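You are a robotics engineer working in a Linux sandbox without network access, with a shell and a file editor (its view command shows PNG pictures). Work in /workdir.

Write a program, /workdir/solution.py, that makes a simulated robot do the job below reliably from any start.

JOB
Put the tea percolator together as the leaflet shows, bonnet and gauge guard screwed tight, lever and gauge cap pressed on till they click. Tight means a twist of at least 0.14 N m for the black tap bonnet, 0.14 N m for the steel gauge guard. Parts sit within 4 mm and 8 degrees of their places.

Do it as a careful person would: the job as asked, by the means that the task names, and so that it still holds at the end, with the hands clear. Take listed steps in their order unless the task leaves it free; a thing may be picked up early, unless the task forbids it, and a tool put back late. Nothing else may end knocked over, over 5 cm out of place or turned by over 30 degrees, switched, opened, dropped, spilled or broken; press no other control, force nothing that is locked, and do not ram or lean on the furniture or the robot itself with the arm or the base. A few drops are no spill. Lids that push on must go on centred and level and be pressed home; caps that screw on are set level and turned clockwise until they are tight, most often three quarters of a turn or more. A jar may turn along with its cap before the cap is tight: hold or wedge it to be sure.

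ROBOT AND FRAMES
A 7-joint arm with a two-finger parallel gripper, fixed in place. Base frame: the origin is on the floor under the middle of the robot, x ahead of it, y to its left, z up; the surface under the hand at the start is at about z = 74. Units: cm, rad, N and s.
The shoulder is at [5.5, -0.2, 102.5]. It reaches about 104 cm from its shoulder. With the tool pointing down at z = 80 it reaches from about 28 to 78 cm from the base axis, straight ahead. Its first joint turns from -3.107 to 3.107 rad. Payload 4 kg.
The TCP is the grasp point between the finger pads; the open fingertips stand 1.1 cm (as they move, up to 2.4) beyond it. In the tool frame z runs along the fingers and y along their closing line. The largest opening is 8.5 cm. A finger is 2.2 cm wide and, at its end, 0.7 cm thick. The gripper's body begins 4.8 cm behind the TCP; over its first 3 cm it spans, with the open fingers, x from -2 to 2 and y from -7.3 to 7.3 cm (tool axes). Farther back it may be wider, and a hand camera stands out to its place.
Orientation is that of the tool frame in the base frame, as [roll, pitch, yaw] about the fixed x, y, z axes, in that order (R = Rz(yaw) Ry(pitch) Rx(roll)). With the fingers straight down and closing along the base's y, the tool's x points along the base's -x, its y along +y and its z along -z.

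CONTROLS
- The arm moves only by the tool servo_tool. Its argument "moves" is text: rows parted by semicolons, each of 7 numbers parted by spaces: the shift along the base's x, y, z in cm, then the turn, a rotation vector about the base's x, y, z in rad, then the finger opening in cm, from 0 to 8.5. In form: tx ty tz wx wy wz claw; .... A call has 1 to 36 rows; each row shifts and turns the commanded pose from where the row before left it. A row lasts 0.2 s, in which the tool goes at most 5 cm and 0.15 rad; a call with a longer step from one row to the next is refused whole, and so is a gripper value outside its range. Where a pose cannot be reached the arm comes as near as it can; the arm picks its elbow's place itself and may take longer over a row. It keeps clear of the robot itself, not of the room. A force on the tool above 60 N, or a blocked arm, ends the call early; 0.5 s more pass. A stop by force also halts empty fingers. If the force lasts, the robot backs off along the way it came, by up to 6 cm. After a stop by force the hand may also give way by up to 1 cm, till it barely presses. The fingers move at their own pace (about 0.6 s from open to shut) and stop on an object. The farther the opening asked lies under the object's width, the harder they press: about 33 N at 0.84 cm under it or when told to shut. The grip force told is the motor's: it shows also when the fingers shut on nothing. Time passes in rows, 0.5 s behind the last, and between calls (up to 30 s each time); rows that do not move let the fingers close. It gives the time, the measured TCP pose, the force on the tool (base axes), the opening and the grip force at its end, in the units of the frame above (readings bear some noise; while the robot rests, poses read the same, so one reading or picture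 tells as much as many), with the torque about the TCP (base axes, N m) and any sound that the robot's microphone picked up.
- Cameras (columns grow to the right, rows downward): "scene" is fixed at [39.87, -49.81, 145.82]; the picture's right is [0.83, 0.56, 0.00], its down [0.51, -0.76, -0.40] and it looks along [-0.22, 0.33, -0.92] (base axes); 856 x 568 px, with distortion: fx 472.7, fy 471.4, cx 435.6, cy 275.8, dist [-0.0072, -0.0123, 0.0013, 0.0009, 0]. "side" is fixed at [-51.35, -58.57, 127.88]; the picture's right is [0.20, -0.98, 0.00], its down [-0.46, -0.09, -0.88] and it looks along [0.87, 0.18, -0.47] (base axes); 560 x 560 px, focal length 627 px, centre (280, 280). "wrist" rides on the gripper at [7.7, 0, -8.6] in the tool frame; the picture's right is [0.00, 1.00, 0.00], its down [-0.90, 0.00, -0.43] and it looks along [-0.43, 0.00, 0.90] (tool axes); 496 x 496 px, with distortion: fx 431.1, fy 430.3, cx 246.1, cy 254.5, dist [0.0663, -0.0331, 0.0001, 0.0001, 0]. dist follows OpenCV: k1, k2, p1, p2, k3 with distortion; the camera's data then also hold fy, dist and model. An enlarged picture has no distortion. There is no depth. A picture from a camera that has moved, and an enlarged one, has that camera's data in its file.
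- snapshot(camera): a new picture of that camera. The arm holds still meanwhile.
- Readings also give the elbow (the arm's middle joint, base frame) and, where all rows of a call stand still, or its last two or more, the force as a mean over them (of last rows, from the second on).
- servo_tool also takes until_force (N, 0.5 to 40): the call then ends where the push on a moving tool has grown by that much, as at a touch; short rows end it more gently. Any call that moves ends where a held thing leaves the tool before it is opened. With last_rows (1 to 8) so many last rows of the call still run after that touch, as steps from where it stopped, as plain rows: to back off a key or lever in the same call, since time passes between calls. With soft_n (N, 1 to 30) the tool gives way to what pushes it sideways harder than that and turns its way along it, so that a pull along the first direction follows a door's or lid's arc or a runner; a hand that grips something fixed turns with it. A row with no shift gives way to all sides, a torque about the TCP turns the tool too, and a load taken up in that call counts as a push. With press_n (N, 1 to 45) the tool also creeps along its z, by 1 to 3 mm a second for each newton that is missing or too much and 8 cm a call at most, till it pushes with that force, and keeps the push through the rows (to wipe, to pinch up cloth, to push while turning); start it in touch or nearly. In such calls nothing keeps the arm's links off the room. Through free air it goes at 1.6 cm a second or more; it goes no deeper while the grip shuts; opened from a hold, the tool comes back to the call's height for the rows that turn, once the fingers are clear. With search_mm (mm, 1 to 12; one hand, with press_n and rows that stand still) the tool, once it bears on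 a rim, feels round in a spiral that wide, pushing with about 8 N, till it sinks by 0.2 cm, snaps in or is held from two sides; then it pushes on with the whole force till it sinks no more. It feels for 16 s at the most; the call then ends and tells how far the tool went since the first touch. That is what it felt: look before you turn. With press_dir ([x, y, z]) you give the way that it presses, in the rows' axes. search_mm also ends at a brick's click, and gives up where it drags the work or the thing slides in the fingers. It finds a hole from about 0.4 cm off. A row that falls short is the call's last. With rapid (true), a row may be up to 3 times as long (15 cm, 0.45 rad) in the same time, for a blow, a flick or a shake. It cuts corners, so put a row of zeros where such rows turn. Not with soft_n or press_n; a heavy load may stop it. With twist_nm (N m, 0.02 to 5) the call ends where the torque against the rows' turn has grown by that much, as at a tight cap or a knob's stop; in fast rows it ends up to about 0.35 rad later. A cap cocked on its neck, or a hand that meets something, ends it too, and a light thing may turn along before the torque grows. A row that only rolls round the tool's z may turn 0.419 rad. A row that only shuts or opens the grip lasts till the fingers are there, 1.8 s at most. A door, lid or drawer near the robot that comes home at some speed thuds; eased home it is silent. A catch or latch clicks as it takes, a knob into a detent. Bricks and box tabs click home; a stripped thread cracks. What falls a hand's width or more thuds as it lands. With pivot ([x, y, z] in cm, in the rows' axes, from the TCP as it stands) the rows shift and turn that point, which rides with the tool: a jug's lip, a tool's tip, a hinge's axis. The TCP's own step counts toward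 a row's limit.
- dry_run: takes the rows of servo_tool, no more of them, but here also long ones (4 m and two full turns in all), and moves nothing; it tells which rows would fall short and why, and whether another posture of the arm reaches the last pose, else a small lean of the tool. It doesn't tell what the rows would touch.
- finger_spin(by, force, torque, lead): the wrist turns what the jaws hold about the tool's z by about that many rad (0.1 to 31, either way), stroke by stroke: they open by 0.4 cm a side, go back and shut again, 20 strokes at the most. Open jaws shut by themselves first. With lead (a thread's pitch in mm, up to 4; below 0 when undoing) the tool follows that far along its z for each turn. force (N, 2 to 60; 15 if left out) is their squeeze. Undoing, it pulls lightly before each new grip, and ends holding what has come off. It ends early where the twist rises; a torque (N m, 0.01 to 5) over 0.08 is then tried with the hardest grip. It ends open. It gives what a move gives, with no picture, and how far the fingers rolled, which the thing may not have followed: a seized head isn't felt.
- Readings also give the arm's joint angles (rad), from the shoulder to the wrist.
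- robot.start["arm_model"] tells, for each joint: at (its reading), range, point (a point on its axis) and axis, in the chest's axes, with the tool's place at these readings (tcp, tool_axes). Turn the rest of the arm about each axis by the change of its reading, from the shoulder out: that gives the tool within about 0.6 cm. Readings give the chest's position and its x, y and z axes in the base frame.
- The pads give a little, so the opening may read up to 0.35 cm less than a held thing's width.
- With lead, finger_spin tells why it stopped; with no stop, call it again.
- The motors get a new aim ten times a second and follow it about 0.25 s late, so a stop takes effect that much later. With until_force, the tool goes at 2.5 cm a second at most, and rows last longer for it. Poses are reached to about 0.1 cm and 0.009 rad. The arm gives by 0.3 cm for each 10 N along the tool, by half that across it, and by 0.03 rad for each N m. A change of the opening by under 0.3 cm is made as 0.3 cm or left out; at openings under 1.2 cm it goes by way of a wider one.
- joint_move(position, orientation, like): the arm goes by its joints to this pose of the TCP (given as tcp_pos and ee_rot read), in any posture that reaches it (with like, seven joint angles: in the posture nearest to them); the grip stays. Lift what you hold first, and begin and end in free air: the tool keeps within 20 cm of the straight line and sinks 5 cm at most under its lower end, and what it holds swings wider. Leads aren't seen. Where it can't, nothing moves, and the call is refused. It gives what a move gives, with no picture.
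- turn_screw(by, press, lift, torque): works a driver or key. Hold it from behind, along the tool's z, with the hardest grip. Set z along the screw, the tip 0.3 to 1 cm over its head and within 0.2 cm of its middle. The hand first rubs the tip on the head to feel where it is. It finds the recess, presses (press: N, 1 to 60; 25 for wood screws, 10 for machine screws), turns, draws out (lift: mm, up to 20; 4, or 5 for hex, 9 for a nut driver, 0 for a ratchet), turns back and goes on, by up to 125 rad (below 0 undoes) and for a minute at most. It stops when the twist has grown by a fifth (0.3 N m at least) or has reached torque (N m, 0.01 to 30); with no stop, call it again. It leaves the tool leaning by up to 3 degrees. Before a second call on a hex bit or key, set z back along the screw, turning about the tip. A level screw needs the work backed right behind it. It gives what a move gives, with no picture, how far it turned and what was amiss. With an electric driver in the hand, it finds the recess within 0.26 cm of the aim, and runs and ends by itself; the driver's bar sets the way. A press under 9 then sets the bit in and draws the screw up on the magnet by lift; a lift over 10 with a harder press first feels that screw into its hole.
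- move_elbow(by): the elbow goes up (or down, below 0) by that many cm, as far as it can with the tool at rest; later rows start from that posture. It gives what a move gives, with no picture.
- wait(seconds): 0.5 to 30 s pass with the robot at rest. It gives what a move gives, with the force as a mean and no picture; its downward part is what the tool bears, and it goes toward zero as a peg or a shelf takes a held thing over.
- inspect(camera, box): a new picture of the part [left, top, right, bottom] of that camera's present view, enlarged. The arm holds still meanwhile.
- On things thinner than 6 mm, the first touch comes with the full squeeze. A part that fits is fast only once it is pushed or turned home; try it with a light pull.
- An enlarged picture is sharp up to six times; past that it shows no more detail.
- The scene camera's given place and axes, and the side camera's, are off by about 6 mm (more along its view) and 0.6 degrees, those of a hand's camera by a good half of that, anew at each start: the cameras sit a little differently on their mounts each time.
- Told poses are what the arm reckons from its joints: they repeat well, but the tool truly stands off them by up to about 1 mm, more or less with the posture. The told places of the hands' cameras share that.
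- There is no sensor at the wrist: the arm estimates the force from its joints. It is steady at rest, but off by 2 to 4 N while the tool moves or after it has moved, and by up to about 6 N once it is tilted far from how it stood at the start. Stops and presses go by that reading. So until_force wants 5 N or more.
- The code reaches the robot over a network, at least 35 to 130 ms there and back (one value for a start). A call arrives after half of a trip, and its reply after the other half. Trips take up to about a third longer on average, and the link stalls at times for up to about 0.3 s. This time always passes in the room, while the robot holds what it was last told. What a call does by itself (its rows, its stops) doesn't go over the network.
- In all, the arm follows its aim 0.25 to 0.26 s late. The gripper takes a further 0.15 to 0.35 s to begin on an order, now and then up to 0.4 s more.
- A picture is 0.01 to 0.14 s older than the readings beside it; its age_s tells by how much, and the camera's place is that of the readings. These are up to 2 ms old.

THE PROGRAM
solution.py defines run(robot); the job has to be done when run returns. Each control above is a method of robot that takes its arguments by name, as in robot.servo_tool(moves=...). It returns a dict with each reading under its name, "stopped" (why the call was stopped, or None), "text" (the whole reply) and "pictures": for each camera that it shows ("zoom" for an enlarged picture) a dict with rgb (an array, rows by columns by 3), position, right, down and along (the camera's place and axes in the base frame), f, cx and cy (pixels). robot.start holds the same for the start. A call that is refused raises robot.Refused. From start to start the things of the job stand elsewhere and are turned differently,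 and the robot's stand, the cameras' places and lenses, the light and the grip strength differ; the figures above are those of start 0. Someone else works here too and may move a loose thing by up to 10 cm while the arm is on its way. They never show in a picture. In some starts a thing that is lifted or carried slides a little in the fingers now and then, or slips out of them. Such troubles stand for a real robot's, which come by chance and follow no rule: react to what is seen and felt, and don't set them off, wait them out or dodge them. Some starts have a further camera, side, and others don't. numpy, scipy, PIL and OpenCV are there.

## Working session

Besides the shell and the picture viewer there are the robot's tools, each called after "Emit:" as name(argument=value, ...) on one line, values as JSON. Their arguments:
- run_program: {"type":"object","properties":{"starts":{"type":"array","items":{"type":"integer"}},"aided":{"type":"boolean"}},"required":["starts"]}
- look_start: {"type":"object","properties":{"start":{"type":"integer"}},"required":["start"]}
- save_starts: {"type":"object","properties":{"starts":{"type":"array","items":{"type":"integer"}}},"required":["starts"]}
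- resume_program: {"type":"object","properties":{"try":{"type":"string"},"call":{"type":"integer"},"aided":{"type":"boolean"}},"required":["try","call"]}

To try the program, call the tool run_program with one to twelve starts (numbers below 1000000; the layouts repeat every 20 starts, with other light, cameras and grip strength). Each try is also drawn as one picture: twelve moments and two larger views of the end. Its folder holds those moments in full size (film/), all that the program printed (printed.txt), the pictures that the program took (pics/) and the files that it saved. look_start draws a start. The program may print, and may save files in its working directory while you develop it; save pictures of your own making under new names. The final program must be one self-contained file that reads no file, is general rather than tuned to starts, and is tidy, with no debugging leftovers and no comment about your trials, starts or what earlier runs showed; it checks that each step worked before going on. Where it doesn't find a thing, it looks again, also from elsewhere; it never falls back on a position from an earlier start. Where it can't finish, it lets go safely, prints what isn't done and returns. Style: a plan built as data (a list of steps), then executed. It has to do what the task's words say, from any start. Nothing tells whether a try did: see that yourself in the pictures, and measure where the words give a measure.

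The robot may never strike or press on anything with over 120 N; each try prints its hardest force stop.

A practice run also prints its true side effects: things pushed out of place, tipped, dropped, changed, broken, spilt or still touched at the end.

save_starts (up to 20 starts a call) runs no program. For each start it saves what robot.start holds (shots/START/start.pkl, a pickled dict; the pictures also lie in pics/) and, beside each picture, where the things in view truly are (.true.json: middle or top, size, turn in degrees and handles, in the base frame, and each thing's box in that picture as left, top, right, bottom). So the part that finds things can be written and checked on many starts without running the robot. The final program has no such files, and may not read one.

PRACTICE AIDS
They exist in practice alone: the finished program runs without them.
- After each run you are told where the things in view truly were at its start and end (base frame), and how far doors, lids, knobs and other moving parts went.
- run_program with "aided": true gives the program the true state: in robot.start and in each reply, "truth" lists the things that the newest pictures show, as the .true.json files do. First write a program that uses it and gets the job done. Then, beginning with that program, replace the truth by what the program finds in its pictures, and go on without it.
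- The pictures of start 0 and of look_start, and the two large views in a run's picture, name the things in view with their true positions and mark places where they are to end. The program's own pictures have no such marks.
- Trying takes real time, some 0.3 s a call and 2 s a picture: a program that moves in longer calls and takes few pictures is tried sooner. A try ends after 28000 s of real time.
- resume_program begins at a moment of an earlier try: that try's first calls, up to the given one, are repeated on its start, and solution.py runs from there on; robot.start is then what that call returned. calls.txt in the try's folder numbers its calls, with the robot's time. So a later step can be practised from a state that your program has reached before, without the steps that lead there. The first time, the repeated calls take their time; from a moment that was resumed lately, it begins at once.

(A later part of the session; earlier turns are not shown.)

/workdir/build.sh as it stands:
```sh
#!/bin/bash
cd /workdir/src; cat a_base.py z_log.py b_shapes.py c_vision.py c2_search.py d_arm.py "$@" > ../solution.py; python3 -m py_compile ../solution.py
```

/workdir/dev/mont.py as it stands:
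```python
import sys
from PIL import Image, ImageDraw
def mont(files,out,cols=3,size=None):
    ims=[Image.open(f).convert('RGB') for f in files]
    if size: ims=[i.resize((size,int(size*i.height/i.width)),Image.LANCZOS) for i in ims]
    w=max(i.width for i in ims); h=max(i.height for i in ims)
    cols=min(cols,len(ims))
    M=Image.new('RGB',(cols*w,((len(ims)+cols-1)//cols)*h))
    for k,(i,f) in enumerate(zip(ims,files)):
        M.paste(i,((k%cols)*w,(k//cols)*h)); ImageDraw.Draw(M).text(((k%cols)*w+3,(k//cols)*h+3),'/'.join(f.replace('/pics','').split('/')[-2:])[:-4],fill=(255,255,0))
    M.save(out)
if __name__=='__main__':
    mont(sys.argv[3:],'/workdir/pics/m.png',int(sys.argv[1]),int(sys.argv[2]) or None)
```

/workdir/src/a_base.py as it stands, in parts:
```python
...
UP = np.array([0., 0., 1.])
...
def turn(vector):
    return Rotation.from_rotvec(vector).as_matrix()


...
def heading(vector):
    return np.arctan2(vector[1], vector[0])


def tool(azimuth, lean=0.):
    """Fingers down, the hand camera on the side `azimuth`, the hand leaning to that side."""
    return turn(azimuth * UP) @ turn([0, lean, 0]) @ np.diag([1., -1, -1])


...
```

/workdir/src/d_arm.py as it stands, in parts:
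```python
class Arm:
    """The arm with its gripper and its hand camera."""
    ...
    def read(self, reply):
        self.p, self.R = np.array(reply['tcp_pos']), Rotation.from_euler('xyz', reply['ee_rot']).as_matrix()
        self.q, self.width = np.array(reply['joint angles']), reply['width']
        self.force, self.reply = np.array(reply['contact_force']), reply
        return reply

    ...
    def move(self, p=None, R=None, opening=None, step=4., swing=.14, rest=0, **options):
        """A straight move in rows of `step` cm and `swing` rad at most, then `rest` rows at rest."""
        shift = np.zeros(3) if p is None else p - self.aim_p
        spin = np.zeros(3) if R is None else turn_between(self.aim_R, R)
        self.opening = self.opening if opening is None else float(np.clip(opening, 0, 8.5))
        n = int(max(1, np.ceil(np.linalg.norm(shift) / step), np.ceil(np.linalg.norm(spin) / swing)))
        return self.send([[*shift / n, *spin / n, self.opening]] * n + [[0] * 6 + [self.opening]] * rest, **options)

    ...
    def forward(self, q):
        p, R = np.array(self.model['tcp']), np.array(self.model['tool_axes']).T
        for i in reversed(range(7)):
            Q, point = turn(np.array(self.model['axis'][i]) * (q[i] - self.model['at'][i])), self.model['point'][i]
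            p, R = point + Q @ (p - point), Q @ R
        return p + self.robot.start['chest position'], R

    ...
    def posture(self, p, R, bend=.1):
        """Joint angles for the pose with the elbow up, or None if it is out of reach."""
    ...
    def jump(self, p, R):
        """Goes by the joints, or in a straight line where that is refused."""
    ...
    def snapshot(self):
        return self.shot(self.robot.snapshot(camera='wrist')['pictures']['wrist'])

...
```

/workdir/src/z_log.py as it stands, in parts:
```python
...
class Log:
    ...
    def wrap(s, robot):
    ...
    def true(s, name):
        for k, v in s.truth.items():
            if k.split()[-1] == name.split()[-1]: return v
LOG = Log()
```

```bash
cd /workdir; sed -n '140,156p' runs/015_start5/log.txt | cut -c1-260; sed -n '141,148p' runs/015_start5/calls.txt | cut -c1-300;  grep -n "basket" runs/015_start5/log.txt | cut -c1-200 | head -12; ls runs/015_start5/film runs/015_start5/pics | head -20
```

```text
stroke 0.299 False 2.999 -0.562 0.11 44.6
   #137 servo 6 {'twist_nm': 0.35} [28.51 -0.99 88.09] err [0.03 0.01 0.03] [ 0.001 -0.002  0.299] F [-0.6, 1.4, 0.2] M [-0.02, 0.04, -0.16] w 3.89 44.5 q7 0.93 t 220.6 | stopped in row 2: the torque grew by the amount asked []
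stroke 0.01 True 3.001 -0.572 -0.16 44.5
   #138 servo 6 {'twist_nm': 0.35} [28.51 -0.93 88.09] err [0.   0.06 0.03] [-0.    -0.     0.276] F [0.4, -0.1, 0.5] M [0.24, -0.01, -0.14] w 3.89 44.5 q7 0.91 t 221.6 | stopped in row 3: the torque grew by the amount asked []
stroke 0.024 True 3.005 -0.572 -0.14 44.5
   #139 servo 6 {'twist_nm': 0.35} [28.51 -0.87 88.1 ] err [0.   0.06 0.04] [0.002 0.001 0.293] F [-1.0, 2.7, -0.3] M [0.08, -0.09, -0.08] w 3.89 44.3 q7 0.91 t 222.5 | stopped in row 2: the torque grew by the amount asked []
stroke 0.007 True 3.006 -0.562 -0.08 44.3
   #140 servo 6 {'twist_nm': 0.35} [28.5  -0.87 88.1 ] err [-0.01  0.    0.04] [-0.     0.     0.293] F [-0.4, 0.6, -0.1] M [0.1, -0.09, -0.11] w 3.89 45.1 q7 0.9 t 223.5 | stopped in row 2: the torque grew by the amount asked []
stroke 0.007 True 3.007 -0.562 -0.11 45.1
   #141 servo 4  [28.5  -0.87 88.1 ] err [0. 0. 0.] [0. 0. 0.] F [-0.6, -0.3, -0.4] M [0.07, -0.08, -0.13] w 5.0 0.1 q7 0.9 t 225.2 | None ['mean force: [-0.49, -0.22, -0.42]']
   #142 servo 2  [28.44 -0.9  93.78] err [-0.06 -0.03  0.04] [ 0.001 -0.002 -0.   ] F [0.1, 1.7, -0.4] M [-0.3, -0.03, -0.12] w 5.0 0.1 q7 1.02 t 226.2
examine bonnet [28.503 -0.85  85.234] [0.024 0.153 0.022] 15.0 0.638 true [[28.5, -0.8, 86.6], -76.0, 0]
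STEP lever 0 real 158.893
choose lever 1.151 0.724 [0.  0.  5.6] -90.0 -90.06 0.0
   #144 servo 3  [ 28.44  -0.91 102.48] err [ 0.   -0.01  0.08] [ 0.001 -0.004  0.001] F [-1.0, -0.2, 0.1] M [0.08, -0.17, -0.27] w 2.59 0.0 q7 1.11 t 227.6
MOVED tea percolator [39.4, -0.9, 85.2] -91.0 0 #144 -> [37.6, -4.3, 85.2] -73.0 0 #145
MOVED white valve cup [28.5, -0.8, 85.7] -76.0 0 #144 -> [27.2, -7.5, 85.7] -56.0 0 #145
141 225.2 s servo_tool
142 226.2 s servo_tool
143 226.3 s inspect
144 227.6 s servo_tool
145 234.3 s joint_move
146 235.8 s servo_tool
147 235.9 s inspect
148 237.6 s servo_tool
680:STEP basket 0 real 410.732
681:choose basket 1.195 0.725 [0.    0.    4.389] 30.0 -0.0 0.0
684:MOVED steel tea basket [53.0, 34.0, 76.4] -90.0 0 #347 -> [51.2, 34.4, 76.4] -89.0 0 #348
686:MOVED steel tea basket [51.2, 34.4, 76.4] -89.0 0 #348 -> [50.3, 34.6, 76.4] -89.0 0 #349
687:examine basket [52.39  33.479 74.402] [-0.61  -0.421  0.002] 0.0 0.22 true [[50.3, 34.6, 76.4], -89.0, 0]
689:MOVED steel tea basket [50.3, 34.6, 76.4] -89.0 0 #349 -> [47.0, 35.4, 76.4] -88.0 0 #350
694:STEP basket 1 real 420.299
695:choose basket 1.192 0.709 [0.    0.    4.389] 32.0 2.0 0.0
699:examine basket [47.105 35.39  74.387] [ 0.105 -0.01  -0.013] 2.0 0.743 true [[47.0, 35.4, 76.4], -88.0, 0]
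701:examine basket [47.075 35.376 74.327] [-0.03  -0.014 -0.059] 2.0 0.773 true [[47.0, 35.4, 76.4], -88.0, 0]
703:in hand basket [-0.056  0.009  0.053 -0.002] 0.784 true offset [-0.084 -0.024 -0.013] 0 w 1.73
709:in hand basket [-0.053  0.005  0.037 -0.003] 0.792 true offset [-0.025 -0.048 -0.003] 0 w 1.73
runs/015_start5/film:
00_0s.png
01_35s.png
02_63s.png
03_101s.png
04_126s.png
05_179s.png
06_226s.png
07_328s.png
08_412s.png
09_578s.png
10_676s.png
11_757s.png

runs/015_start5/pics:
000_scene.json
000_scene.png
000_side.json
000_side.png
000_wrist.json
```

View /workdir/runs/015_start5/film.png

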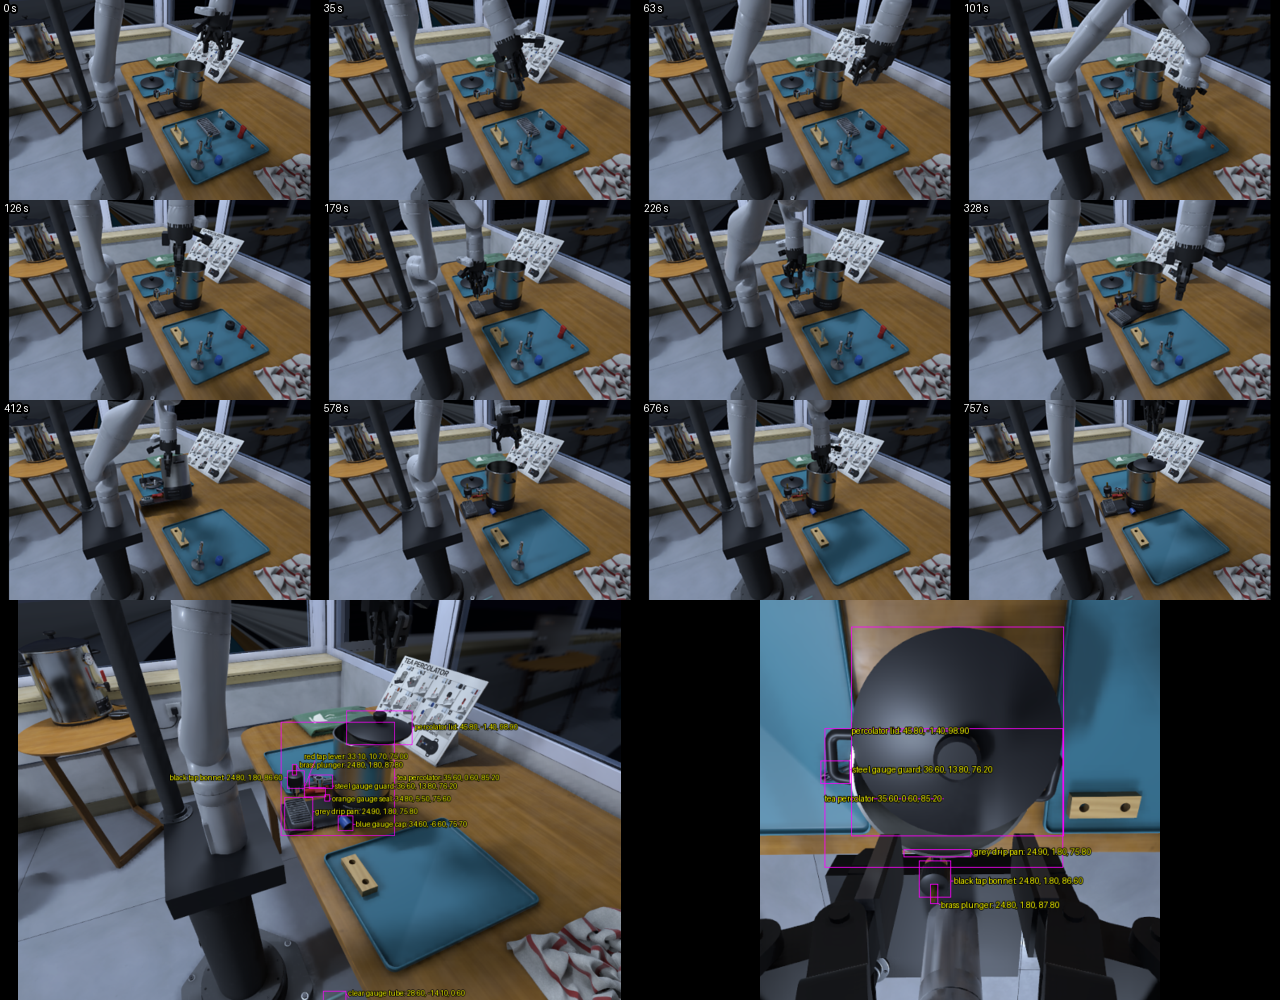

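```bash
cd /workdir; sed -n '161,163p' runs/015_start5/log.txt | cut -c1-260; sed -n '682,693p' runs/015_start5/log.txt | cut -c1-220; python3 - <<'E'
import re
L=open('/workdir/runs/015_start5/calls.txt').read().split('\n')
prev=0
out=[]
for l in L:
    p=l.split()
    if len(p)>=4 and p[0].isdigit():
        t=float(p[1])
        if p[3]=='joint_move': out.append((int(p[0]),round(t-prev,1)))
        prev=t
print(out)
E
grep -v "^   #" runs/015_start4/log.txt | grep -n "MOVED" | cut -c1-200; grep -E "#(169|170|174|175) " runs/015_start4/log.txt | grep -v MOVED | cut -c1-250
```

```text
   #145 jump 0  [ 54.62 -32.9  102.38] err [ 0.02  0.   -0.02] [ 0.004 -0.004  0.004] F [-0.1, 1.4, -0.3] M [-0.26, -0.07, -0.15] w 2.63 0.0 q7 -0.9 t 234.3
   #146 servo 4  [ 54.57 -32.89  87.54] err [-0.03  0.01 -0.06] [ 0.004 -0.004  0.004] F [0.1, 0.7, -0.5] M [-0.16, 0.02, -0.08] w 2.63 0.1 q7 -0.87 t 235.8
examine lever [ 54.62  -32.852  74.403] [0.02  0.048 0.003] -0.223 0.496 true [[54.6, -33.0, 77.5], -90.0, 0]
   #346 servo 1  [ 45.42  -1.12 102.42] err [-0.16  0.03  0.02] [ 0.004  0.011 -0.002] F [-0.1, 1.2, -1.0] M [-0.19, -0.17, -0.21] w 3.46 0.0 q7 0.03 t 627.0 | None ['stops so far: 10, the hardest at 84 N']
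   #347 jump 0  [ 53.03  33.93 102.34] err [ 0.03  0.03 -0.06] [-0.001  0.005 -0.004] F [-0.2, -0.7, 0.7] M [0.11, -0.05, 0.05] w 3.46 0.0 q7 -0.05 t 629.8 | None ['stops so far: 10, the hardest at 84 N']
MOVED steel tea basket [53.0, 34.0, 76.4] -90.0 0 #347 -> [51.2, 34.4, 76.4] -89.0 0 #348
   #348 servo 5  [53.02 33.9  85.47] err [0.02 0.   0.07] [ 0.001 -0.004  0.003] F [1.3, 0.1, 0.0] M [-0.21, 0.25, -0.04] w 3.46 0.0 q7 -0.04 t 631.4 | None ['stops so far: 10, the hardest at 84 N']
MOVED steel tea basket [51.2, 34.4, 76.4] -89.0 0 #348 -> [50.3, 34.6, 76.4] -89.0 0 #349
examine basket [52.39  33.479 74.402] [-0.61  -0.421  0.002] 0.0 0.22 true [[50.3, 34.6, 76.4], -89.0, 0]
TROUBLE not where it was
MOVED steel tea basket [50.3, 34.6, 76.4] -89.0 0 #349 -> [47.0, 35.4, 76.4] -88.0 0 #350
   #350 servo 5  [ 53.06  33.85 102.33] err [ 0.04 -0.05 -0.07] [ 0.002 -0.005  0.003] F [0.6, 0.4, 0.1] M [-0.14, 0.09, -0.08] w 8.53 0.0 q7 -0.04 t 633.9 | None ['stops so far: 10, the hardest at 84 N']
   #351 jump 0  [ 45.8   32.17 103.74] err [ 0.01 -0.03 -0.06] [0.003 0.002 0.001] F [0.6, 1.4, -0.1] M [-0.17, 0.07, -0.05] w 8.53 0.0 q7 0.02 t 637.0 | None ['stops so far: 10, the hardest at 84 N']
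   #356 servo 1  [ 45.82  32.16 103.82] err [ 0.03 -0.04  0.02] [0.003 0.004 0.002] F [0.3, 2.0, -0.1] M [-0.27, 0.08, -0.09] w 8.53 0.1 q7 0.02 t 639.4 | None ['mean force: [0.53, 1.6, -0.19]', 'stops so far: 10, the ha
   #357 jump 0  [ 55.61  32.4  103.79] err [-0.02 -0.02 -0.01] [0.002 0.007 0.001] F [0.0, 1.0, -0.4] M [-0.18, 0.05, -0.15] w 8.53 0.0 q7 0.06 t 640.9 | None ['stops so far: 10, the hardest at 84 N']
[(9, 8.7), (12, 5.0), (18, 5.6), (24, 4.9), (30, 1.8), (36, 5.0), (40, 9.8), (44, 2.7), (53, 2.4), (64, 6.9), (73, 3.2), (82, 2.4), (91, 1.8), (100, 3.4), (109, 3.3), (145, 6.7), (154, 3.9), (165, 1.2), (169, 9.8), (173, 4.8), (182, 4.0), (197, 5.6), (201, 5.3), (210, 2.9), (264, 4.5), (273, 2.8), (288, 5.4), (291, 5.8), (300, 3.0), (317, 4.6), (320, 11.2), (323, 12.5), (326, 7.3), (335, 3.2), (347, 2.8), (351, 3.1), (357, 1.5), (364, 2.6), (373, 3.0), (389, 2.6), (398, 2.0), (414, 2.6), (423, 2.8), (435, 1.6)]
61:MOVED tea percolator [34.4, -42.7, 85.2] -133.0 0 #169 -> [34.2, -42.5, 85.2] -134.0 0 #170
62:MOVED white valve cup [26.5, -35.2, 85.7] -135.0 0 #169 -> [26.4, -34.9, 85.7] -135.0 0 #170
63:MOVED brass plunger [26.5, -35.2, 87.8] -120.0 0 #169 -> [26.4, -34.9, 87.8] -121.0 0 #170
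64:MOVED grey drip pan [26.6, -35.1, 75.8] -133.0 0 #169 -> [26.5, -34.8, 75.8] -134.0 0 #170
66:MOVED white valve cup [26.4, -34.9, 85.7] -135.0 0 #174 -> [26.2, -35.2, 85.7] -134.0 0 #175
67:MOVED brass plunger [26.4, -34.8, 87.8] -121.0 0 #174 -> [26.2, -35.1, 87.8] -120.0 0 #175
68:MOVED grey drip pan [26.5, -34.8, 75.8] -134.0 0 #174 -> [26.3, -35.0, 75.8] -133.0 0 #175
   #169 servo 12 {'until_force': 6} [ 26.48 -34.76  89.85] err [-0.04  0.03  0.48] [ 0.    -0.002  0.   ] F [0.8, -1.1, 2.1] M [0.24, 0.4, 0.16] w 3.84 42.6 q7 -0.52 t 221.5 | stopped in row 12: the force on the tool changed by as much as was asked [
   #170 servo 8 {'twist_nm': 0.35} [ 26.67 -35.13  89.77] err [ 0.19 -0.37 -0.03] [-0.007 -0.005 -0.007] F [3.1, -5.6, -2.4] M [-0.08, 0.29, 0.08] w 3.84 42.0 q7 -2.06 t 223.9
   #174 servo 4  [ 26.35 -35.16  89.8 ] err [-0.16  0.05  0.  ] [-0.004  0.005 -0.002] F [-0.3, -1.0, 1.3] M [0.01, 0.61, 0.06] w 3.97 42.6 q7 1.73 t 234.0 | None ['mean force: [0.34, -0.9, 1.34]']
   #175 servo 19 {'twist_nm': 0.35} [ 26.39 -35.29  89.63] err [-0.12 -0.08  0.  ] [-0.005 -0.001 -0.003] F [-1.3, -1.0, 1.2] M [-0.27, 0.61, 0.09] w 3.97 42.9 q7 -2.09 t 239.1
```

```bash
cd /workdir; cat > src/e_exp6.py <<'E'

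def run(robot):
    robot = LOG.wrap(robot)
    arm = Arm(robot); arm.opening = 2.58
    q0 = arm.q; print('q0', q0, robot.start['elbow'], arm.p, np.degrees(heading(arm.R[:,0])))
    p, R = np.array([54.6,-32.9,102.4]), tool(np.radians(-90))
    q1 = arm.posture(p, R); print('q1', q1)
    for t in np.linspace(0,1,9):
        pp, RR = arm.forward(q0+t*(q1-q0)); print(round(t,2), pp, RR[:,2])
    print(LOG.true('percolator'))
    arm.move(arm.p + 8*UP)
    arm.move(p + 8*UP, R, step=1.5)
    arm.move(p - 14*UP, R)
    robot.wait(seconds=4)
    robot.snapshot(camera='scene')
    print(LOG.true('percolator'))
E
./build.sh e_exp6.py
```

```text
(no output)
```

Emit:
resume_program(try="runs/015_start5", call=144, aided=true)

```text
start 5: the program crashed; ended at 228 s after 0 calls; force stops 0; side effects: none; picture: runs/016_start5/film.png
truly, at the start (base frame, cm): tea percolator middle [39.5, -1.0, 85.2], turned -90.0 degrees; white valve cup middle [54.9, -18.9, 75.9], turned -90.0 degrees; brass plunger middle [29.9, -19.8, 77.2], turned -90.0 degrees; orange gauge seal middle [54.5, -39.2, 75.2], turned -90.0 degrees; clear gauge tube middle [29.9, -25.8, 78.7], turned -90.0 degrees; steel riser stem middle [30.2, -36.8, 80.8], turned -90.0 degrees; steel tea basket middle [53.0, 33.9, 76.4], turned -90.0 degrees; percolator lid middle [35.5, 26.9, 76.8], turned -90.0 degrees; grey drip pan middle [44.4, -23.3, 75.4], turned -90.0 degrees; black tap bonnet middle [54.4, -26.4, 75.8], turned -90.0 degrees; red tap lever middle [54.6, -32.9, 77.5], turned -90.0 degrees; steel gauge guard middle [37.9, -32.3, 78.9], turned -90.0 degrees; blue gauge cap middle [37.8, -39.0, 75.9], turned -90.0 degrees; teal parts tray middle [42.4, -28.8, 75.1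], turned -90.0 degrees
truly, at the end (base frame, cm): tea percolator middle [39.4, -0.9, 85.2], turned -91.0 degrees; white valve cup middle [28.5, -0.8, 85.7], turned -76.0 degrees; brass plunger middle [28.5, -0.7, 87.8], turned -62.0 degrees; orange gauge seal middle [54.6, -39.2, 75.2], turned -90.0 degrees; clear gauge tube middle [29.9, -25.8, 78.7], turned -90.0 degrees; steel riser stem middle [30.2, -36.8, 80.8], turned -90.0 degrees; steel tea basket middle [53.0, 33.9, 76.4], turned -90.0 degrees; percolator lid middle [35.5, 26.9, 76.8], turned -90.0 degrees; grey drip pan middle [28.4, -0.8, 75.8], turned -91.0 degrees; black tap bonnet middle [28.5, -0.8, 86.6], turned -76.0 degrees; red tap lever middle [54.6, -32.9, 77.5], turned -90.0 degrees; steel gauge guard middle [37.9, -32.3, 78.9], turned -90.0 degrees; blue gauge cap middle [37.8, -39.0, 75.9], turned -90.0 degrees; teal parts tray middle [42.4, -28.8, 75.1], turned -90.0 degrees; teal parts tray middle [42.5, 26.9, 74.7], turned -90.0 degrees
Traceback (most recent call last):
  File "solution.py", line 675, in run
    arm = Arm(robot); arm.opening = 2.58
  File "solution.py", line 512, in __init__
    self.lens = Shot(robot.start['pictures']['wrist'])
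                     ~~~~~~~~~~~~~~~~~~~~~~~^^^^^^^^^
KeyError: 'wrist'
```

```bash
cd /workdir; sed -i "s/self.lens = Shot(robot.start\['pictures'\]\['wrist'\])/self.lens = Shot(robot.start['pictures'].get('wrist') or robot.snapshot(camera='wrist')['pictures']['wrist'])/" src/d_arm.py; ./build.sh e_exp6.py
```

```text
(no output)
```

Emit:
resume_program(try="runs/015_start5", call=144, aided=true)

```text
start 5: the program ran to its end; ended at 238 s after 6 calls; force stops 0; side effects: none; picture: runs/017_start5/film.png
truly, at the start (base frame, cm): tea percolator middle [39.5, -1.0, 85.2], turned -90.0 degrees; white valve cup middle [54.9, -18.9, 75.9], turned -90.0 degrees; brass plunger middle [29.9, -19.8, 77.2], turned -90.0 degrees; orange gauge seal middle [54.5, -39.2, 75.2], turned -90.0 degrees; clear gauge tube middle [29.9, -25.8, 78.7], turned -90.0 degrees; steel riser stem middle [30.2, -36.8, 80.8], turned -90.0 degrees; steel tea basket middle [53.0, 33.9, 76.4], turned -90.0 degrees; percolator lid middle [35.5, 26.9, 76.8], turned -90.0 degrees; grey drip pan middle [44.4, -23.3, 75.4], turned -90.0 degrees; black tap bonnet middle [54.4, -26.4, 75.8], turned -90.0 degrees; red tap lever middle [54.6, -32.9, 77.5], turned -90.0 degrees; steel gauge guard middle [37.9, -32.3, 78.9], turned -90.0 degrees; blue gauge cap middle [37.8, -39.0, 75.9], turned -90.0 degrees; teal parts tray middle [42.4, -28.8, 75.1], turned -90.0 degrees
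truly, at the end (base frame, cm): tea percolator middle [39.4, -0.9, 85.2], turned -91.0 degrees; brass plunger middle [28.5, -0.7, 87.8], turned -62.0 degrees; orange gauge seal middle [54.6, -39.2, 75.2], turned -90.0 degrees; clear gauge tube middle [29.9, -25.8, 78.7], turned -90.0 degrees; steel riser stem middle [30.2, -36.8, 80.8], turned -90.0 degrees; steel tea basket middle [53.0, 33.9, 76.4], turned -90.0 degrees; percolator lid middle [35.5, 26.9, 76.8], turned -90.0 degrees; grey drip pan middle [28.4, -0.8, 75.8], turned -91.0 degrees; black tap bonnet middle [28.5, -0.8, 86.6], turned -76.0 degrees; red tap lever middle [54.6, -32.9, 77.5], turned -90.0 degrees; steel gauge guard middle [37.9, -32.3, 78.9], turned -90.0 degrees; blue gauge cap middle [37.8, -39.0, 75.9], turned -90.0 degrees; teal parts tray middle [42.4, -28.8, 75.1], turned -90.0 degrees
q0 [-1.374  0.695 -2.124  2.063  0.578  1.499  1.108] [9.69, -26.29, 135.1] [ 28.44  -0.89 102.48] 116.08124929350477
q1 [-0.513  0.705  0.2    0.908 -0.129  1.538 -0.901]
0.0 [ 28.453  -0.92  102.47 ] [ 0.004  0.004 -1.   ]
0.12 [ 31.188  -1.094 101.858] [-0.147  0.111 -0.983]
0.25 [ 34.758  -2.297 100.833] [-0.24   0.211 -0.947]
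0.38 [38.776 -4.766 99.394] [-0.276  0.29  -0.917]
0.5 [42.822 -8.624 97.835] [-0.262  0.333 -0.906]
0.62 [ 46.549 -13.803  96.708] [-0.214  0.33  -0.919]
0.75 [ 49.755 -19.996  96.696] [-0.146  0.273 -0.951]
0.88 [ 52.406 -26.627  98.45 ] [-0.072  0.16  -0.984]
1.0 [ 54.601 -32.9   102.402] [ 0. -0. -1.]
{'name': 'tea percolator', 'centre': [39.4, -0.9, 85.2], 'size': [21.9, 29.3, 22.5], 'yaw': -91.0, 'tilt': 0, 'foot_top_z': [74.0, 96.5], 'n': 1}
{'name': 'tea percolator', 'centre': [39.4, -0.9, 85.2], 'size': [21.9, 29.3, 22.5], 'yaw': -91.0, 'tilt': 0, 'foot_top_z': [74.0, 96.5], 'n': 6}
```

```bash
cd /workdir; python3 - <<'E'
s=open('src/e_exp6.py').read()
s=s.replace("arm.move(p + 8*UP, R, step=1.5)","arm.jump(p + 8*UP, R); print(arm.q, arm.reply['clock'], LOG.true('percolator')); print(robot.start['arm_model']['range'])")
s=s.replace("    for t in np.linspace(0,1,9):\n        pp, RR = arm.forward(q0+t*(q1-q0)); print(round(t,2), pp, RR[:,2])\n","")
s+='''
    for r in (76,78,79,80,81,82,83,84,86,88):
        out=[]
        for z in (77.5, 85, 103):
            p=np.array([5.5,-.2,0])+turn(-1.3*UP)@[r-2,0,z]
            out.append([int(l) for l in (0,5,10,15,20,30,45) if arm.posture(p, tool(-1.3,-np.radians(l)), .3) is not None][:1])
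        print(r-2, out)
    print(arm.base)
'''
open('src/e_exp6.py','w').write(s)
E
./build.sh e_exp6.py; grep -A14 "STEP lever 0" runs/015_start2/log.txt | cut -c1-260;  grep -A12 "STEP bonnet [02]" runs/015_start4/log.txt | cut -c1-200
```

```text
STEP lever 0 real 161.971
choose lever 1.147 0.731 [0.  0.  5.6] -135.0 -132.027 0.0
   #143 servo 3  [ 30.53 -32.81 102.45] err [0.02 0.1  0.05] [-0.002 -0.004  0.01 ] F [0.8, -1.3, 0.1] M [0.19, 0.27, -0.05] w 2.56 0.0 q7 1.04 t 229.6
   #144 jump 0  [ 22.65 -61.49 102.37] err [-0.01 -0.03 -0.03] [-0.001 -0.004  0.002] F [0.0, -0.1, 0.9] M [0.13, -0.18, -0.14] w 2.56 0.1 q7 -1.03 t 236.6
   #145 servo 5  [ 24.39 -67.82  93.5 ] err [-1.21  4.48  5.9 ] [-0.004 -0.004  0.003] F [-0.8, -0.3, 0.9] M [0.02, -0.26, 0.15] w 2.56 0.1 q7 -1.04 t 238.5 | None ['out of reach, approached as far as the arm can: row 4 (row 4: joint 4 at its end (1 is at the 
examine lever [ 25.645 -72.323  74.403] [ 0.045 -0.023  0.003] -46.176 0.425 true [[25.6, -72.3, 77.5], -135.0, 0]
   #147 servo 7  [ 24.87 -69.51  87.84] err [-0.77  2.81  7.84] [-0.012  0.002  0.014] F [0.1, 0.5, 1.2] M [-0.11, 0.03, 0.01] w 2.56 0.0 q7 -1.05 t 241.1 | None ['out of reach, approached as far as the arm can: row 3 (row 3: joint 4 at its end (1 is at the sh
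examine lever [ 25.565 -72.325  74.723] [-0.079 -0.002  0.32 ] -47.18 0.439 true [[25.6, -72.3, 77.5], -135.0, 0]
   #149 servo 5  [ 24.85 -69.51  87.85] err [-0.02  0.    0.01] [ 0.001 -0.007  0.   ] F [0.5, 0.2, 1.2] M [-0.06, 0.15, 0.08] w 0.0 21.4 q7 -1.05 t 243.3 | None ['mean force: [0.44, 0.35, 1.27]']
in hand lever [ 0.088 -0.022 -0.198  0.   ] 0.106 true offset [ 0.016 -2.37   0.002] 0 w 0.0
SLID lever {'name': 'red tap lever', 'centre': [25.6, -72.3, 77.5], 'size': [2.5, 2.3, 6.2], 'yaw': -135.0, 'tilt': 0, 'foot_top_z': [74.4, 80.6], 'n': 150}
{'name': 'red tap lever', 'centre': [25.6, -72.3, 77.5], 'size': [2.5, 2.3, 6.2], 'yaw': -135.0, 'tilt': 0, 'foot_top_z': [74.4, 80.6], 'n': 152}
   #153 servo 2  [ 24.76 -69.41  89.31] err [-0.11  0.1  -1.53] [-0.005 -0.008  0.   ] F [-0.8, -0.5, 1.2] M [0.08, -0.11, -0.03] w 0.0 20.8 q7 -1.05 t 245.2 | None ['out of reach, approached as far as the arm can: row 2 (row 2: joint 4 at its end (1 is at the
guide [0.012 0.053 0.   ]
   #154 servo 8  [ 20.92 -54.73 113.4 ] err [ 0.11  0.11 -0.08] [-0.001 -0.001  0.   ] F [0.7, -0.8, 1.9] M [0.14, -0.01, 0.09] w 0.0 21.0 q7 -0.95 t 247.9
STEP bonnet 0 real 92.027
choose bonnet 1.186 0.674 [0.    0.    2.817] -90.0 -90.0 0.0
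   #99 servo 2  [ 26.44 -35.21 102.43] err [-0.03 -0.03  0.03] [-0.003 -0.002 -0.   ] F [0.9, -0.2, 0.2] M [0.01, 0.31, -0.22] w 5.65 0.2 q7 0.0 t 136.8
   #100 jump 0  [ 23.49 -60.47 102.34] err [ 0.06 -0.04 -0.06] [-0.002  0.004 -0.   ] F [2.2, -0.1, 1.4] M [0.01, 0.57, 0.01] w 5.65 0.1 q7 -0.26 t 140.4
   #101 servo 6  [ 25.94 -69.15  86.95] err [-0.56  1.95  3.02] [-0.004 -0.002 -0.   ] F [0.8, 0.7, 0.7] M [-0.28, 0.28, 0.12] w 5.65 0.0 q7 -0.28 t 142.6 | None ['out of reach, approached as far as t
examine bonnet [ 26.573 -71.098  74.404] [0.073 0.002 0.004] -45.0 0.406 true [[26.5, -71.1, 75.8], -135.0, 0]
   #103 servo 5  [ 26.43 -70.42  79.6 ] err [-0.14  0.68  2.38] [-0.009  0.002  0.002] F [1.1, -0.3, 0.9] M [-0.09, 0.33, 0.0] w 5.65 0.2 q7 -0.28 t 145.1 | None ['out of reach, approached as far as t
examine bonnet [ 26.55  -70.878  74.385] [-0.023  0.22  -0.019] -45.0 0.379 true [[26.5, -71.1, 75.8], -135.0, 0]
   #105 servo 5  [ 26.37 -70.49  79.63] err [-0.06 -0.07  0.03] [-0.001 -0.    -0.002] F [1.3, 0.0, 0.8] M [-0.11, 0.45, -0.07] w 3.15 0.1 q7 -0.28 t 147.4 | None ['mean force: [1.06, -0.06, 0.81]']
in hand bonnet [-0.359 -0.09   0.445 -0.046] 0.447 true offset [ 0.003 -0.138 -0.131] 0 w 3.15
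   #107 servo 2  [ 26.34 -70.26  82.62] err [-0.09  0.16  0.02] [-0.007 -0.005 -0.002] F [1.2, -0.7, 0.6] M [0.13, 0.35, -0.05] w 3.15 0.0 q7 -0.27 t 149.5
guide [-0.024  0.079  0.   ]
   #108 servo 7  [ 23.22 -59.71 105.31] err [-0.07  0.01  0.08] [-0.003 -0.005  0.   ] F [1.3, -1.0, 0.6] M [0.11, 0.27, -0.01] w 3.15 0.1 q7 -0.18 t 152.0
--
STEP bonnet 2 real 135.366
choose bonnet 1.186 0.674 [0.    0.    2.817] -90.0 -90.0 0.0
   #155 servo 1  [ 29.51 -71.13 103.66] err [ 0.03  0.03 -0.01] [-0.003  0.004 -0.005] F [-1.0, -0.8, 1.5] M [0.02, 0.22, 0.18] w 5.65 0.0 q7 0.05 t 197.8 | None ['mean force: [-1.02, -0.84, 1.52]']
   #156 jump 0  [ 23.39 -60.45 102.4 ] err [-0.04 -0.02  0.  ] [-0.005 -0.004 -0.   ] F [2.9, -1.5, 0.7] M [0.24, 0.43, 0.13] w 5.65 0.1 q7 -0.25 t 200.5
   #157 servo 6  [ 25.96 -69.13  86.94] err [-0.54  1.97  3.01] [-0.003 -0.002  0.002] F [0.3, -1.7, 3.8] M [0.11, 0.08, 0.16] w 5.65 0.0 q7 -0.28 t 202.8 | None ['out of reach, approached as far as t
examine bonnet [ 26.59  -71.055  74.406] [0.09  0.045 0.006] -45.0 0.449 true [[26.5, -71.1, 75.8], -135.0, 0]
   #159 servo 5  [ 26.41 -70.63  78.44] err [-0.18  0.42  1.22] [-0.012  0.002  0.002] F [0.9, -1.2, 1.4] M [0.13, 0.4, 0.13] w 5.65 0.1 q7 -0.28 t 205.8 | None ['out of reach, approached as far as th
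examine bonnet [ 26.459 -70.782  74.416] [-0.131  0.273  0.011] -45.0 0.378 true [[26.5, -71.1, 75.8], -135.0, 0]
   #161 servo 5  [ 26.41 -70.64  78.47] err [ 0.   -0.01  0.03] [0. 0. 0.] F [0.8, -1.4, 1.6] M [0.19, 0.38, 0.13] w 3.84 42.0 q7 -0.28 t 208.3 | None ['mean force: [0.84, -1.35, 1.47]']
in hand bonnet [ 0.143  0.001 -0.229 -0.009] 0.481 true offset [ 0.047  0.005 -0.129] 0 w 3.84
   #163 servo 2  [ 26.31 -70.48  81.47] err [-0.1   0.15  0.03] [-0.006 -0.002  0.   ] F [1.5, 0.3, -0.6] M [0.0, 0.49, 0.06] w 3.84 42.1 q7 -0.28 t 210.1
guide [-0.024  0.079  0.   ]
   #164 servo 7  [ 23.34 -59.87 104.02] err [ 0.08  0.04 -0.05] [ 0.004 -0.005  0.   ] F [1.6, -1.4, 1.0] M [0.1, 0.3, 0.12] w 3.84 41.6 q7 -0.16 t 212.5
```

Emit:
resume_program(try="runs/015_start5", call=144, aided=true)

```text
start 5: the program ran to its end; ended at 242 s after 6 calls; force stops 0; side effects: none; picture: runs/018_start5/film.png
truly, at the start (base frame, cm): tea percolator middle [39.5, -1.0, 85.2], turned -90.0 degrees; white valve cup middle [54.9, -18.9, 75.9], turned -90.0 degrees; brass plunger middle [29.9, -19.8, 77.2], turned -90.0 degrees; orange gauge seal middle [54.5, -39.2, 75.2], turned -90.0 degrees; clear gauge tube middle [29.9, -25.8, 78.7], turned -90.0 degrees; steel riser stem middle [30.2, -36.8, 80.8], turned -90.0 degrees; steel tea basket middle [53.0, 33.9, 76.4], turned -90.0 degrees; percolator lid middle [35.5, 26.9, 76.8], turned -90.0 degrees; grey drip pan middle [44.4, -23.3, 75.4], turned -90.0 degrees; black tap bonnet middle [54.4, -26.4, 75.8], turned -90.0 degrees; red tap lever middle [54.6, -32.9, 77.5], turned -90.0 degrees; steel gauge guard middle [37.9, -32.3, 78.9], turned -90.0 degrees; blue gauge cap middle [37.8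, -39.0, 75.9], turned -90.0 degrees; teal parts tray middle [42.4, -28.8, 75.1], turned -90.0 degrees
truly, at the end (base frame, cm): tea percolator middle [39.4, -0.9, 85.2], turned -91.0 degrees; brass plunger middle [28.5, -0.7, 87.8], turned -62.0 degrees; orange gauge seal middle [54.6, -39.2, 75.2], turned -90.0 degrees; clear gauge tube middle [29.9, -25.8, 78.7], turned -90.0 degrees; steel riser stem middle [30.2, -36.8, 80.8], turned -90.0 degrees; steel tea basket middle [53.0, 33.9, 76.4], turned -90.0 degrees; percolator lid middle [35.5, 26.9, 76.8], turned -90.0 degrees; grey drip pan middle [28.4, -0.8, 75.8], turned -91.0 degrees; black tap bonnet middle [28.5, -0.8, 86.6], turned -76.0 degrees; red tap lever middle [54.6, -32.9, 77.5], turned -90.0 degrees; steel gauge guard middle [37.9, -32.3, 78.9], turned -90.0 degrees; blue gauge cap middle [37.8, -39.0, 75.9], turned -90.0 degrees; teal parts tray middle [42.4, -28.8, 75.1], turned -90.0 degrees; striped towel middle [58.4, -58.1, 75.5], its own corners [[71.4, -54.6, 74.1], [46.3, -47.9, 74.1], [46.6, -68.6, 74.1], [71.8, -67.3, 74.4]], 34% lying open
q0 [-1.374  0.695 -2.124  2.063  0.578  1.499  1.108] [9.69, -26.29, 135.1] [ 28.44  -0.89 102.48] 116.08124929350477
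q1 [-0.513  0.705  0.2    0.908 -0.129  1.538 -0.901]
{'name': 'tea percolator', 'centre': [39.4, -0.9, 85.2], 'size': [21.9, 29.3, 22.5], 'yaw': -91.0, 'tilt': 0, 'foot_top_z': [74.0, 96.5], 'n': 1}
[-0.539  0.731  0.188  0.597 -0.129  1.82  -0.922] 235.8 {'name': 'tea percolator', 'centre': [39.4, -0.9, 85.2], 'size': [21.9, 29.3, 22.5], 'yaw': -91.0, 'tilt': 0, 'foot_top_z': [74.0, 96.5], 'n': 3}
[[-3.05433, 3.05433], [-2.19911, 2.19911], [-3.05433, 3.05433], [0.03491, 2.53073], [-3.05433, 3.05433], [-2.04204, 2.04204], [-3.05433, 3.05433]]
{'name': 'tea percolator', 'centre': [39.4, -0.9, 85.2], 'size': [21.9, 29.3, 22.5], 'yaw': -91.0, 'tilt': 0, 'foot_top_z': [74.0, 96.5], 'n': 6}
74 [[5], [5], [20]]
76 [[10], [10], [20]]
77 [[10], [15], [30]]
78 [[15], [15], [30]]
79 [[15], [15], [30]]
80 [[15], [20], [30]]
81 [[20], [20], [30]]
82 [[20], [20], [30]]
84 [[30], [30], [45]]
86 [[30], [30], [45]]
[ 6.    0.   89.65]
```

```bash
cd /workdir; cat > /tmp/a.py <<'E'
exec(open('/workdir/dev/load.py').read())
for k in (0,4,5):
    s=pickle.load(open(f'shots/{k}/start.pkl','rb')); m=s['arm_model']
    P=np.array(m['point']); A=np.array(m['axis']); tcp=np.array(m['tcp']); T=np.array(m['tool_axes']).T
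    print(np.round(np.c_[P+s['chest position'],A,m['at']],2)); print(tcp+s['chest position'], (P-tcp)@T, np.linalg.norm(P[3]-P[1]), np.linalg.norm(P[5]-P[3]), np.linalg.norm(P[5]-P[1]))
E
python3 /tmp/a.py; grep -h "^stroke" runs/015_start{2,3,4,5}/log.txt | awk '$4>2.8 {printf "%s/%s/%s ", $4, ($3=="True"?"S":"-"), $6} $4<0.6 {print ""}' | grep . | cut -c1-400
```

```text
[[  6.01  -0.01  89.64   0.     0.     1.    -1.14]
 [  5.52  -0.24 102.48   0.91   0.42   0.     0.08]
 [  5.67  -2.08 123.45  -0.03   0.07  -1.     0.03]
 [  6.98  -3.4  144.41   0.92   0.39  -0.     1.53]
 [ 15.66 -22.34 143.53  -0.39   0.92   0.04  -0.  ]
 [ 19.79 -32.09 143.08   0.92   0.39  -0.     1.53]
 [ 19.76 -32.04 126.34   0.    -0.     1.    -1.97]]
[ 19.72 -32.   112.13] [[ 13.65   31.933  22.605]
 [ 14.176  31.734   9.766]
 [ 14.085  29.944 -11.209]
 [ 12.833  28.675 -32.176]
 [  4.149   9.735 -31.365]
 [  0.017  -0.016 -30.95 ]
 [ -0.     -0.006 -14.21 ]] 42.07424509126694 31.44806989307929 53.538914819036066
[[  6.     0.02  89.63   0.     0.     1.    -0.74]
 [  5.64  -0.38 102.47   0.67   0.74   0.     0.26]
 [  9.22  -4.48 122.8   -0.19   0.17  -0.97   0.29]
 [ 13.76  -7.78 143.09   0.85   0.53  -0.07   1.4 ]
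 [ 25.2  -25.13 141.41  -0.52   0.85   0.08  -0.07]
 [ 30.76 -34.12 140.58   0.85   0.52   0.     1.49]
 [ 30.79 -34.13 123.83  -0.     0.     1.    -2.12]]
[ 30.81 -34.15 109.63] [[ 24.84   34.191  19.927]
 [ 25.187  33.772   7.088]
 [ 21.586  29.645 -13.233]
 [ 17.024  26.318 -33.514]
 [  5.581   8.974 -31.798]
 [  0.019  -0.013 -30.95 ]
 [  0.006   0.    -14.2  ]] 42.079434406845344 31.449891891706084 56.76067388606305
[[  6.     0.    89.65   0.     0.     1.     0.05]
 [  6.03  -0.54 102.49  -0.05   1.     0.     0.32]
 [ 12.69  -0.82 122.45  -0.32  -0.02  -0.95   0.61]
 [ 19.63   0.08 142.3    0.5    0.85  -0.18   1.43]
 [ 37.52 -10.3  139.59  -0.84   0.52   0.12  -0.18]
 [ 46.45 -15.83 138.27   0.53   0.85   0.     1.44]
 [ 46.47 -15.83 121.52  -0.     0.     1.    -2.58]]
[ 46.48 -15.83 107.32] [[ 40.475  15.887  17.63 ]
 [ 40.436  15.341   4.79 ]
 [ 33.76   15.043 -15.165]
 [ 26.803  15.925 -35.009]
 [  8.928   5.525 -32.28 ]
 [  0.005  -0.015 -30.95 ]
 [ -0.001  -0.007 -14.2  ]] 42.07351304562052 31.44330453371592 56.10498106229072
2.858/-/0.17 2.904/-/0.22 2.951/-/0.22 2.998/-/0.28 3.046/-/0.26 3.07/S/-0.01 3.072/S/-0.02 3.074/S/0.07 3.076/S/0.03 
2.858/-/0.06 2.905/-/0.1 2.952/-/-0.11 2.999/-/0.19 3.047/-/0.15 3.096/-/0.01 3.142/-/0.13 3.191/-/-0.05 3.238/-/0.12 3.286/-/0.15 3.334/-/0.17 3.38/-/0.11 3.429/-/0.24 3.476/-/0.08 3.525/-/-0.03 3.572/-/0.27 3.619/-/0.17 3.667/-/0.05 3.714/-/0.15 3.763/-/0.22 
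2.857/-/0.23 2.904/-/0.22 2.951/-/0.21 2.998/-/0.26 3.002/S/-0.04 3.005/S/0.13 3.007/S/0.14 3.008/S/0.28 
2.856/-/0.01 2.904/-/-0.01 2.952/-/0.18 2.998/-/0.27 3.025/S/0.14 3.072/-/0.17 3.119/-/0.35 3.168/-/0.14 
2.857/-/0.02 2.905/-/0.06 2.953/-/0.2 2.996/S/0.09 3.004/S/-0.2 3.008/S/-0.02 3.012/S/0.03 
2.857/-/0.01 2.904/-/0.07 2.952/-/0.12 2.999/-/0.26 3.046/-/0.15 3.092/-/0.27 3.141/-/0.12 3.188/-/0.28 
2.857/-/-0.02 2.905/-/0.01 2.952/-/-0.02 2.999/-/0.11 3.001/S/-0.16 3.005/S/-0.14 3.006/S/-0.08 3.007/S/-0.11 
2.857/-/0.07 2.904/-/0.18 2.952/-/0.08 2.96/S/-0.24 3.007/-/-0.39 3.054/-/-0.11 3.103/-/-0.22 3.151/-/-0.14 3.198/-/-0.15 3.246/-/-0.39 3.294/-/-0.3 3.341/-/-0.2 3.387/-/-0.02 3.434/-/0.07 3.482/-/0.19 3.528/-/0.34 3.576/-/0.33 
```

```bash
cd /workdir; cat > /tmp/a.py <<'E'
import re,numpy as np,glob
for d in ['014_start0','015_start2','015_start3','015_start4']:
    L=open(f'runs/{d}/log.txt').read()
    for part,nxt in (('bonnet','lever'),('guard','tube')):
        seg=L[L.rindex('STEP '+part):L.index('STEP '+nxt)]
        rows=[]
        for l in seg.split('\n'):
            if 'servo' in l:
                m=re.search(r'servo (\d+) (\{.*?\})? .*M \[(.*?)\] w (\S+) (\S+) q7 (\S+)',l)
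                rows.append((int(m[1]),m[2] or '',float(m[3].split(',')[2]),float(m[4]),float(m[5]),float(m[6]),'stopped' in l))
        tw=[r for r in rows if 'twist' in r[1]]
        print(d,part,'grip',np.median([r[4] for r in tw]),'back',[r[2] for r in rows if not r[1] and r[0]>=12 and r[4]<1],'tw',' '.join(f"{r[2]}{'S' if r[6] else ''}" for r in tw))
E
python3 /tmp/a.py; python3 dev/mont.py 4 400 runs/015_start2/o*guard* runs/015_start2/o3[45]*held*; ls runs/015_start2/ | grep -E "guard|held" | tr '\n' ' '
```

```text
014_start0 bonnet grip 32.6 back [0.04, 0.12, 0.05, 0.09] tw -0.01 0.02 0.08 0.02 0.15 -0.05 0.03 -0.08S 0.15S -0.15S -0.09S 0.07S 0.15S
014_start0 guard grip 32.7 back [0.12, 0.03, 0.07, 0.07, 0.06, 0.1, -0.05, 0.07, 0.0] tw 0.07 -0.02 -0.08 0.07 -0.02 0.05 0.11 -0.11S 0.24S 0.21 0.19 0.05S 0.21 0.32 0.02 -0.03S 0.23 0.21 0.03 -0.02S 0.14 0.08 0.19 0.02S 0.05 0.08 0.08 0.14 0.23 0.36 0.26 0.11S 0.05 0.03 0.01
015_start2 bonnet grip 25.75 back [0.14, 0.01, -0.11, -0.07] tw 0.13 -0.04 0.21 0.17 0.22 0.22 0.28 0.26 -0.01S -0.02S 0.07S 0.03S
015_start2 guard grip 25.9 back [0.04, 0.04, -0.13, -0.11] tw -0.02 -0.01 -0.19 0.06 0.1 -0.11 0.19 0.15 0.01 0.13 -0.05 0.12 0.15 0.17 0.11 0.24 0.08 -0.03 0.27 0.17 0.05 0.15 0.22
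015_start3 bonnet grip 38.6 back [0.02, 0.06, 0.08, 0.08] tw 0.09 0.28 0.07 0.23 0.22 0.21 0.26 -0.04S 0.13S 0.14S 0.28S
015_start3 guard grip 38.6 back [0.04, 0.15, 0.07, 0.14] tw 0.27 0.05 0.17 0.01 -0.01 0.18 0.27 0.14S 0.17 0.35 0.14
015_start4 bonnet grip 42.75 back [0.12, -0.03, 0.11, 0.11] tw 0.08 0.09 0.1 0.02 0.06 0.2 0.09S -0.2S -0.02S 0.03S
015_start4 guard grip 42.8 back [-0.01, 0.16, 0.02, 0.14] tw 0.07 0.25 0.1 0.01 0.07 0.12 0.26 0.15 0.27 0.12 0.28
o050_held.jpg o055_held.jpg o070_held.jpg o075_held.jpg o088_held.jpg o093_held.jpg o106_held.jpg o111_held.jpg o150_held.jpg o157_held.jpg o180_held.jpg o187_held.jpg o210_held.jpg o217_held.jpg o248_held.jpg o255_held.jpg o278_held.jpg o285_held.jpg o308_held.jpg o315_held.jpg o334_guard.jpg o336_guard.jpg o338_held.jpg o343_held.jpg o386_guard.jpg o394_held.jpg o399_held.jpg o414_held.jpg o419_held.jpg o442_held.jpg o447_held.jpg o460_held.jpg o465_held.jpg o480_held.jpg o485_held.jpg o498_held.jpg o502_held.jpg 
```

View /workdir/pics/m.png

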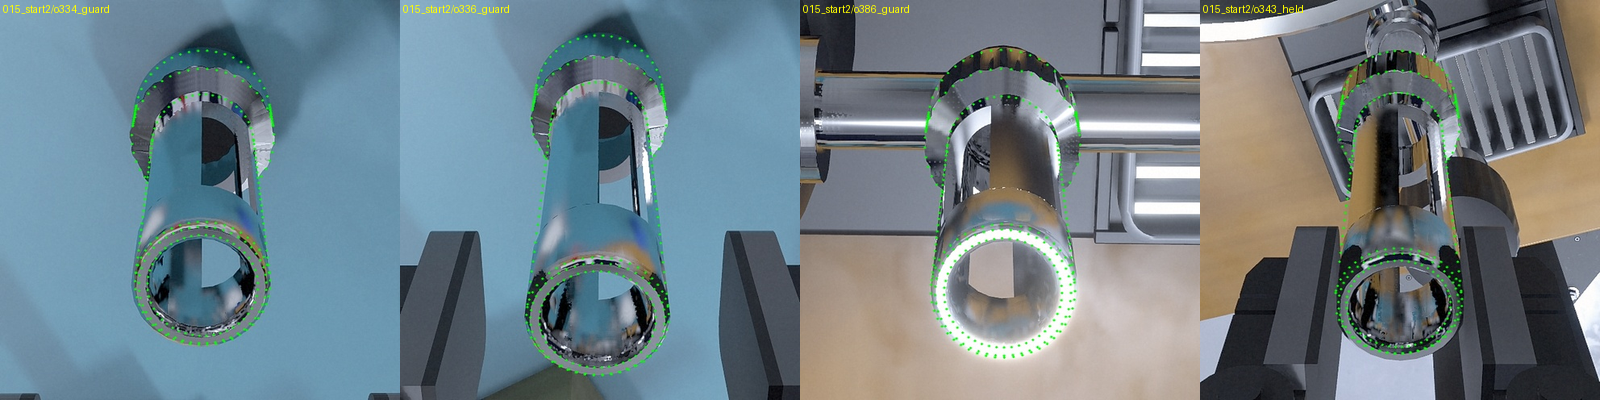

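```bash
cd /workdir; awk '/STEP guard/,/STEP tube/' runs/015_start2/log.txt | grep -B1 "^stroke" | grep -v "^--" | cut -c1-150 | sed -n 5,14p; cat > src/e_exp7.py <<'E'

def run(robot):
    robot = LOG.wrap(robot)
    arm = Arm(robot); arm.opening = 0
    def yaw(): 
        t = LOG.true('guard'); return t['yaw'], t['centre'], LOG.true('percolator')['yaw']
    print(yaw(), arm.width)
    for f in (3, 3, 6, 9, 12, 16, 20, 26, 60):
        h = heading(arm.R[:, 0])
        r = arm.read(robot.finger_spin(by=.8, force=f))
        print(f, yaw(), r['moment'], r['clock'], [l for l in r['text'].split('\n') if 'roll' in l or 'twist' in l])
E
./build.sh e_exp7.py
```

```text
   #355 servo 19 {'twist_nm': 0.35} [ 35.06 -36.97  95.4 ] err [-0.02  0.    0.01] [-0.004 -0.    -0.001] F [-0.7, -2.7, 1.5] M [0.31, -0.04, -0.19] w
stroke 5.403 False 2.125 -0.419 -0.19 25.8
   #359 servo 16 {'twist_nm': 0.35} [ 35.05 -37.02  95.24] err [-0.03 -0.05 -0.01] [-0.004  0.001 -0.003] F [-2.7, -1.1, 0.5] M [-0.21, -0.11, 0.06] w
stroke 4.602 False 2.858 -0.579 0.06 25.7
   #360 servo 6 {'twist_nm': 0.35} [ 35.06 -36.99  95.23] err [-0.02 -0.02 -0.01] [-0.004  0.004  0.002] F [-2.7, -3.0, 1.6] M [0.4, -0.16, 0.1] w 2.0
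stroke 0.295 False 2.905 -0.589 0.1 25.9
   #361 servo 6 {'twist_nm': 0.35} [ 35.06 -36.97  95.22] err [-0.02  0.   -0.01] [-0.003  0.003  0.003] F [-1.0, -2.2, 0.2] M [0.1, -0.17, -0.11] w 2
stroke 0.299 False 2.952 -0.599 -0.11 25.7
   #365 servo 6 {'twist_nm': 0.35} [ 35.09 -37.    95.17] err [ 0.01 -0.03 -0.05] [0.005 0.003 0.01 ] F [-0.5, -1.1, 1.6] M [0.16, -0.15, 0.19] w 2.04
stroke 0.293 False 2.999 -0.649 0.19 25.4
```

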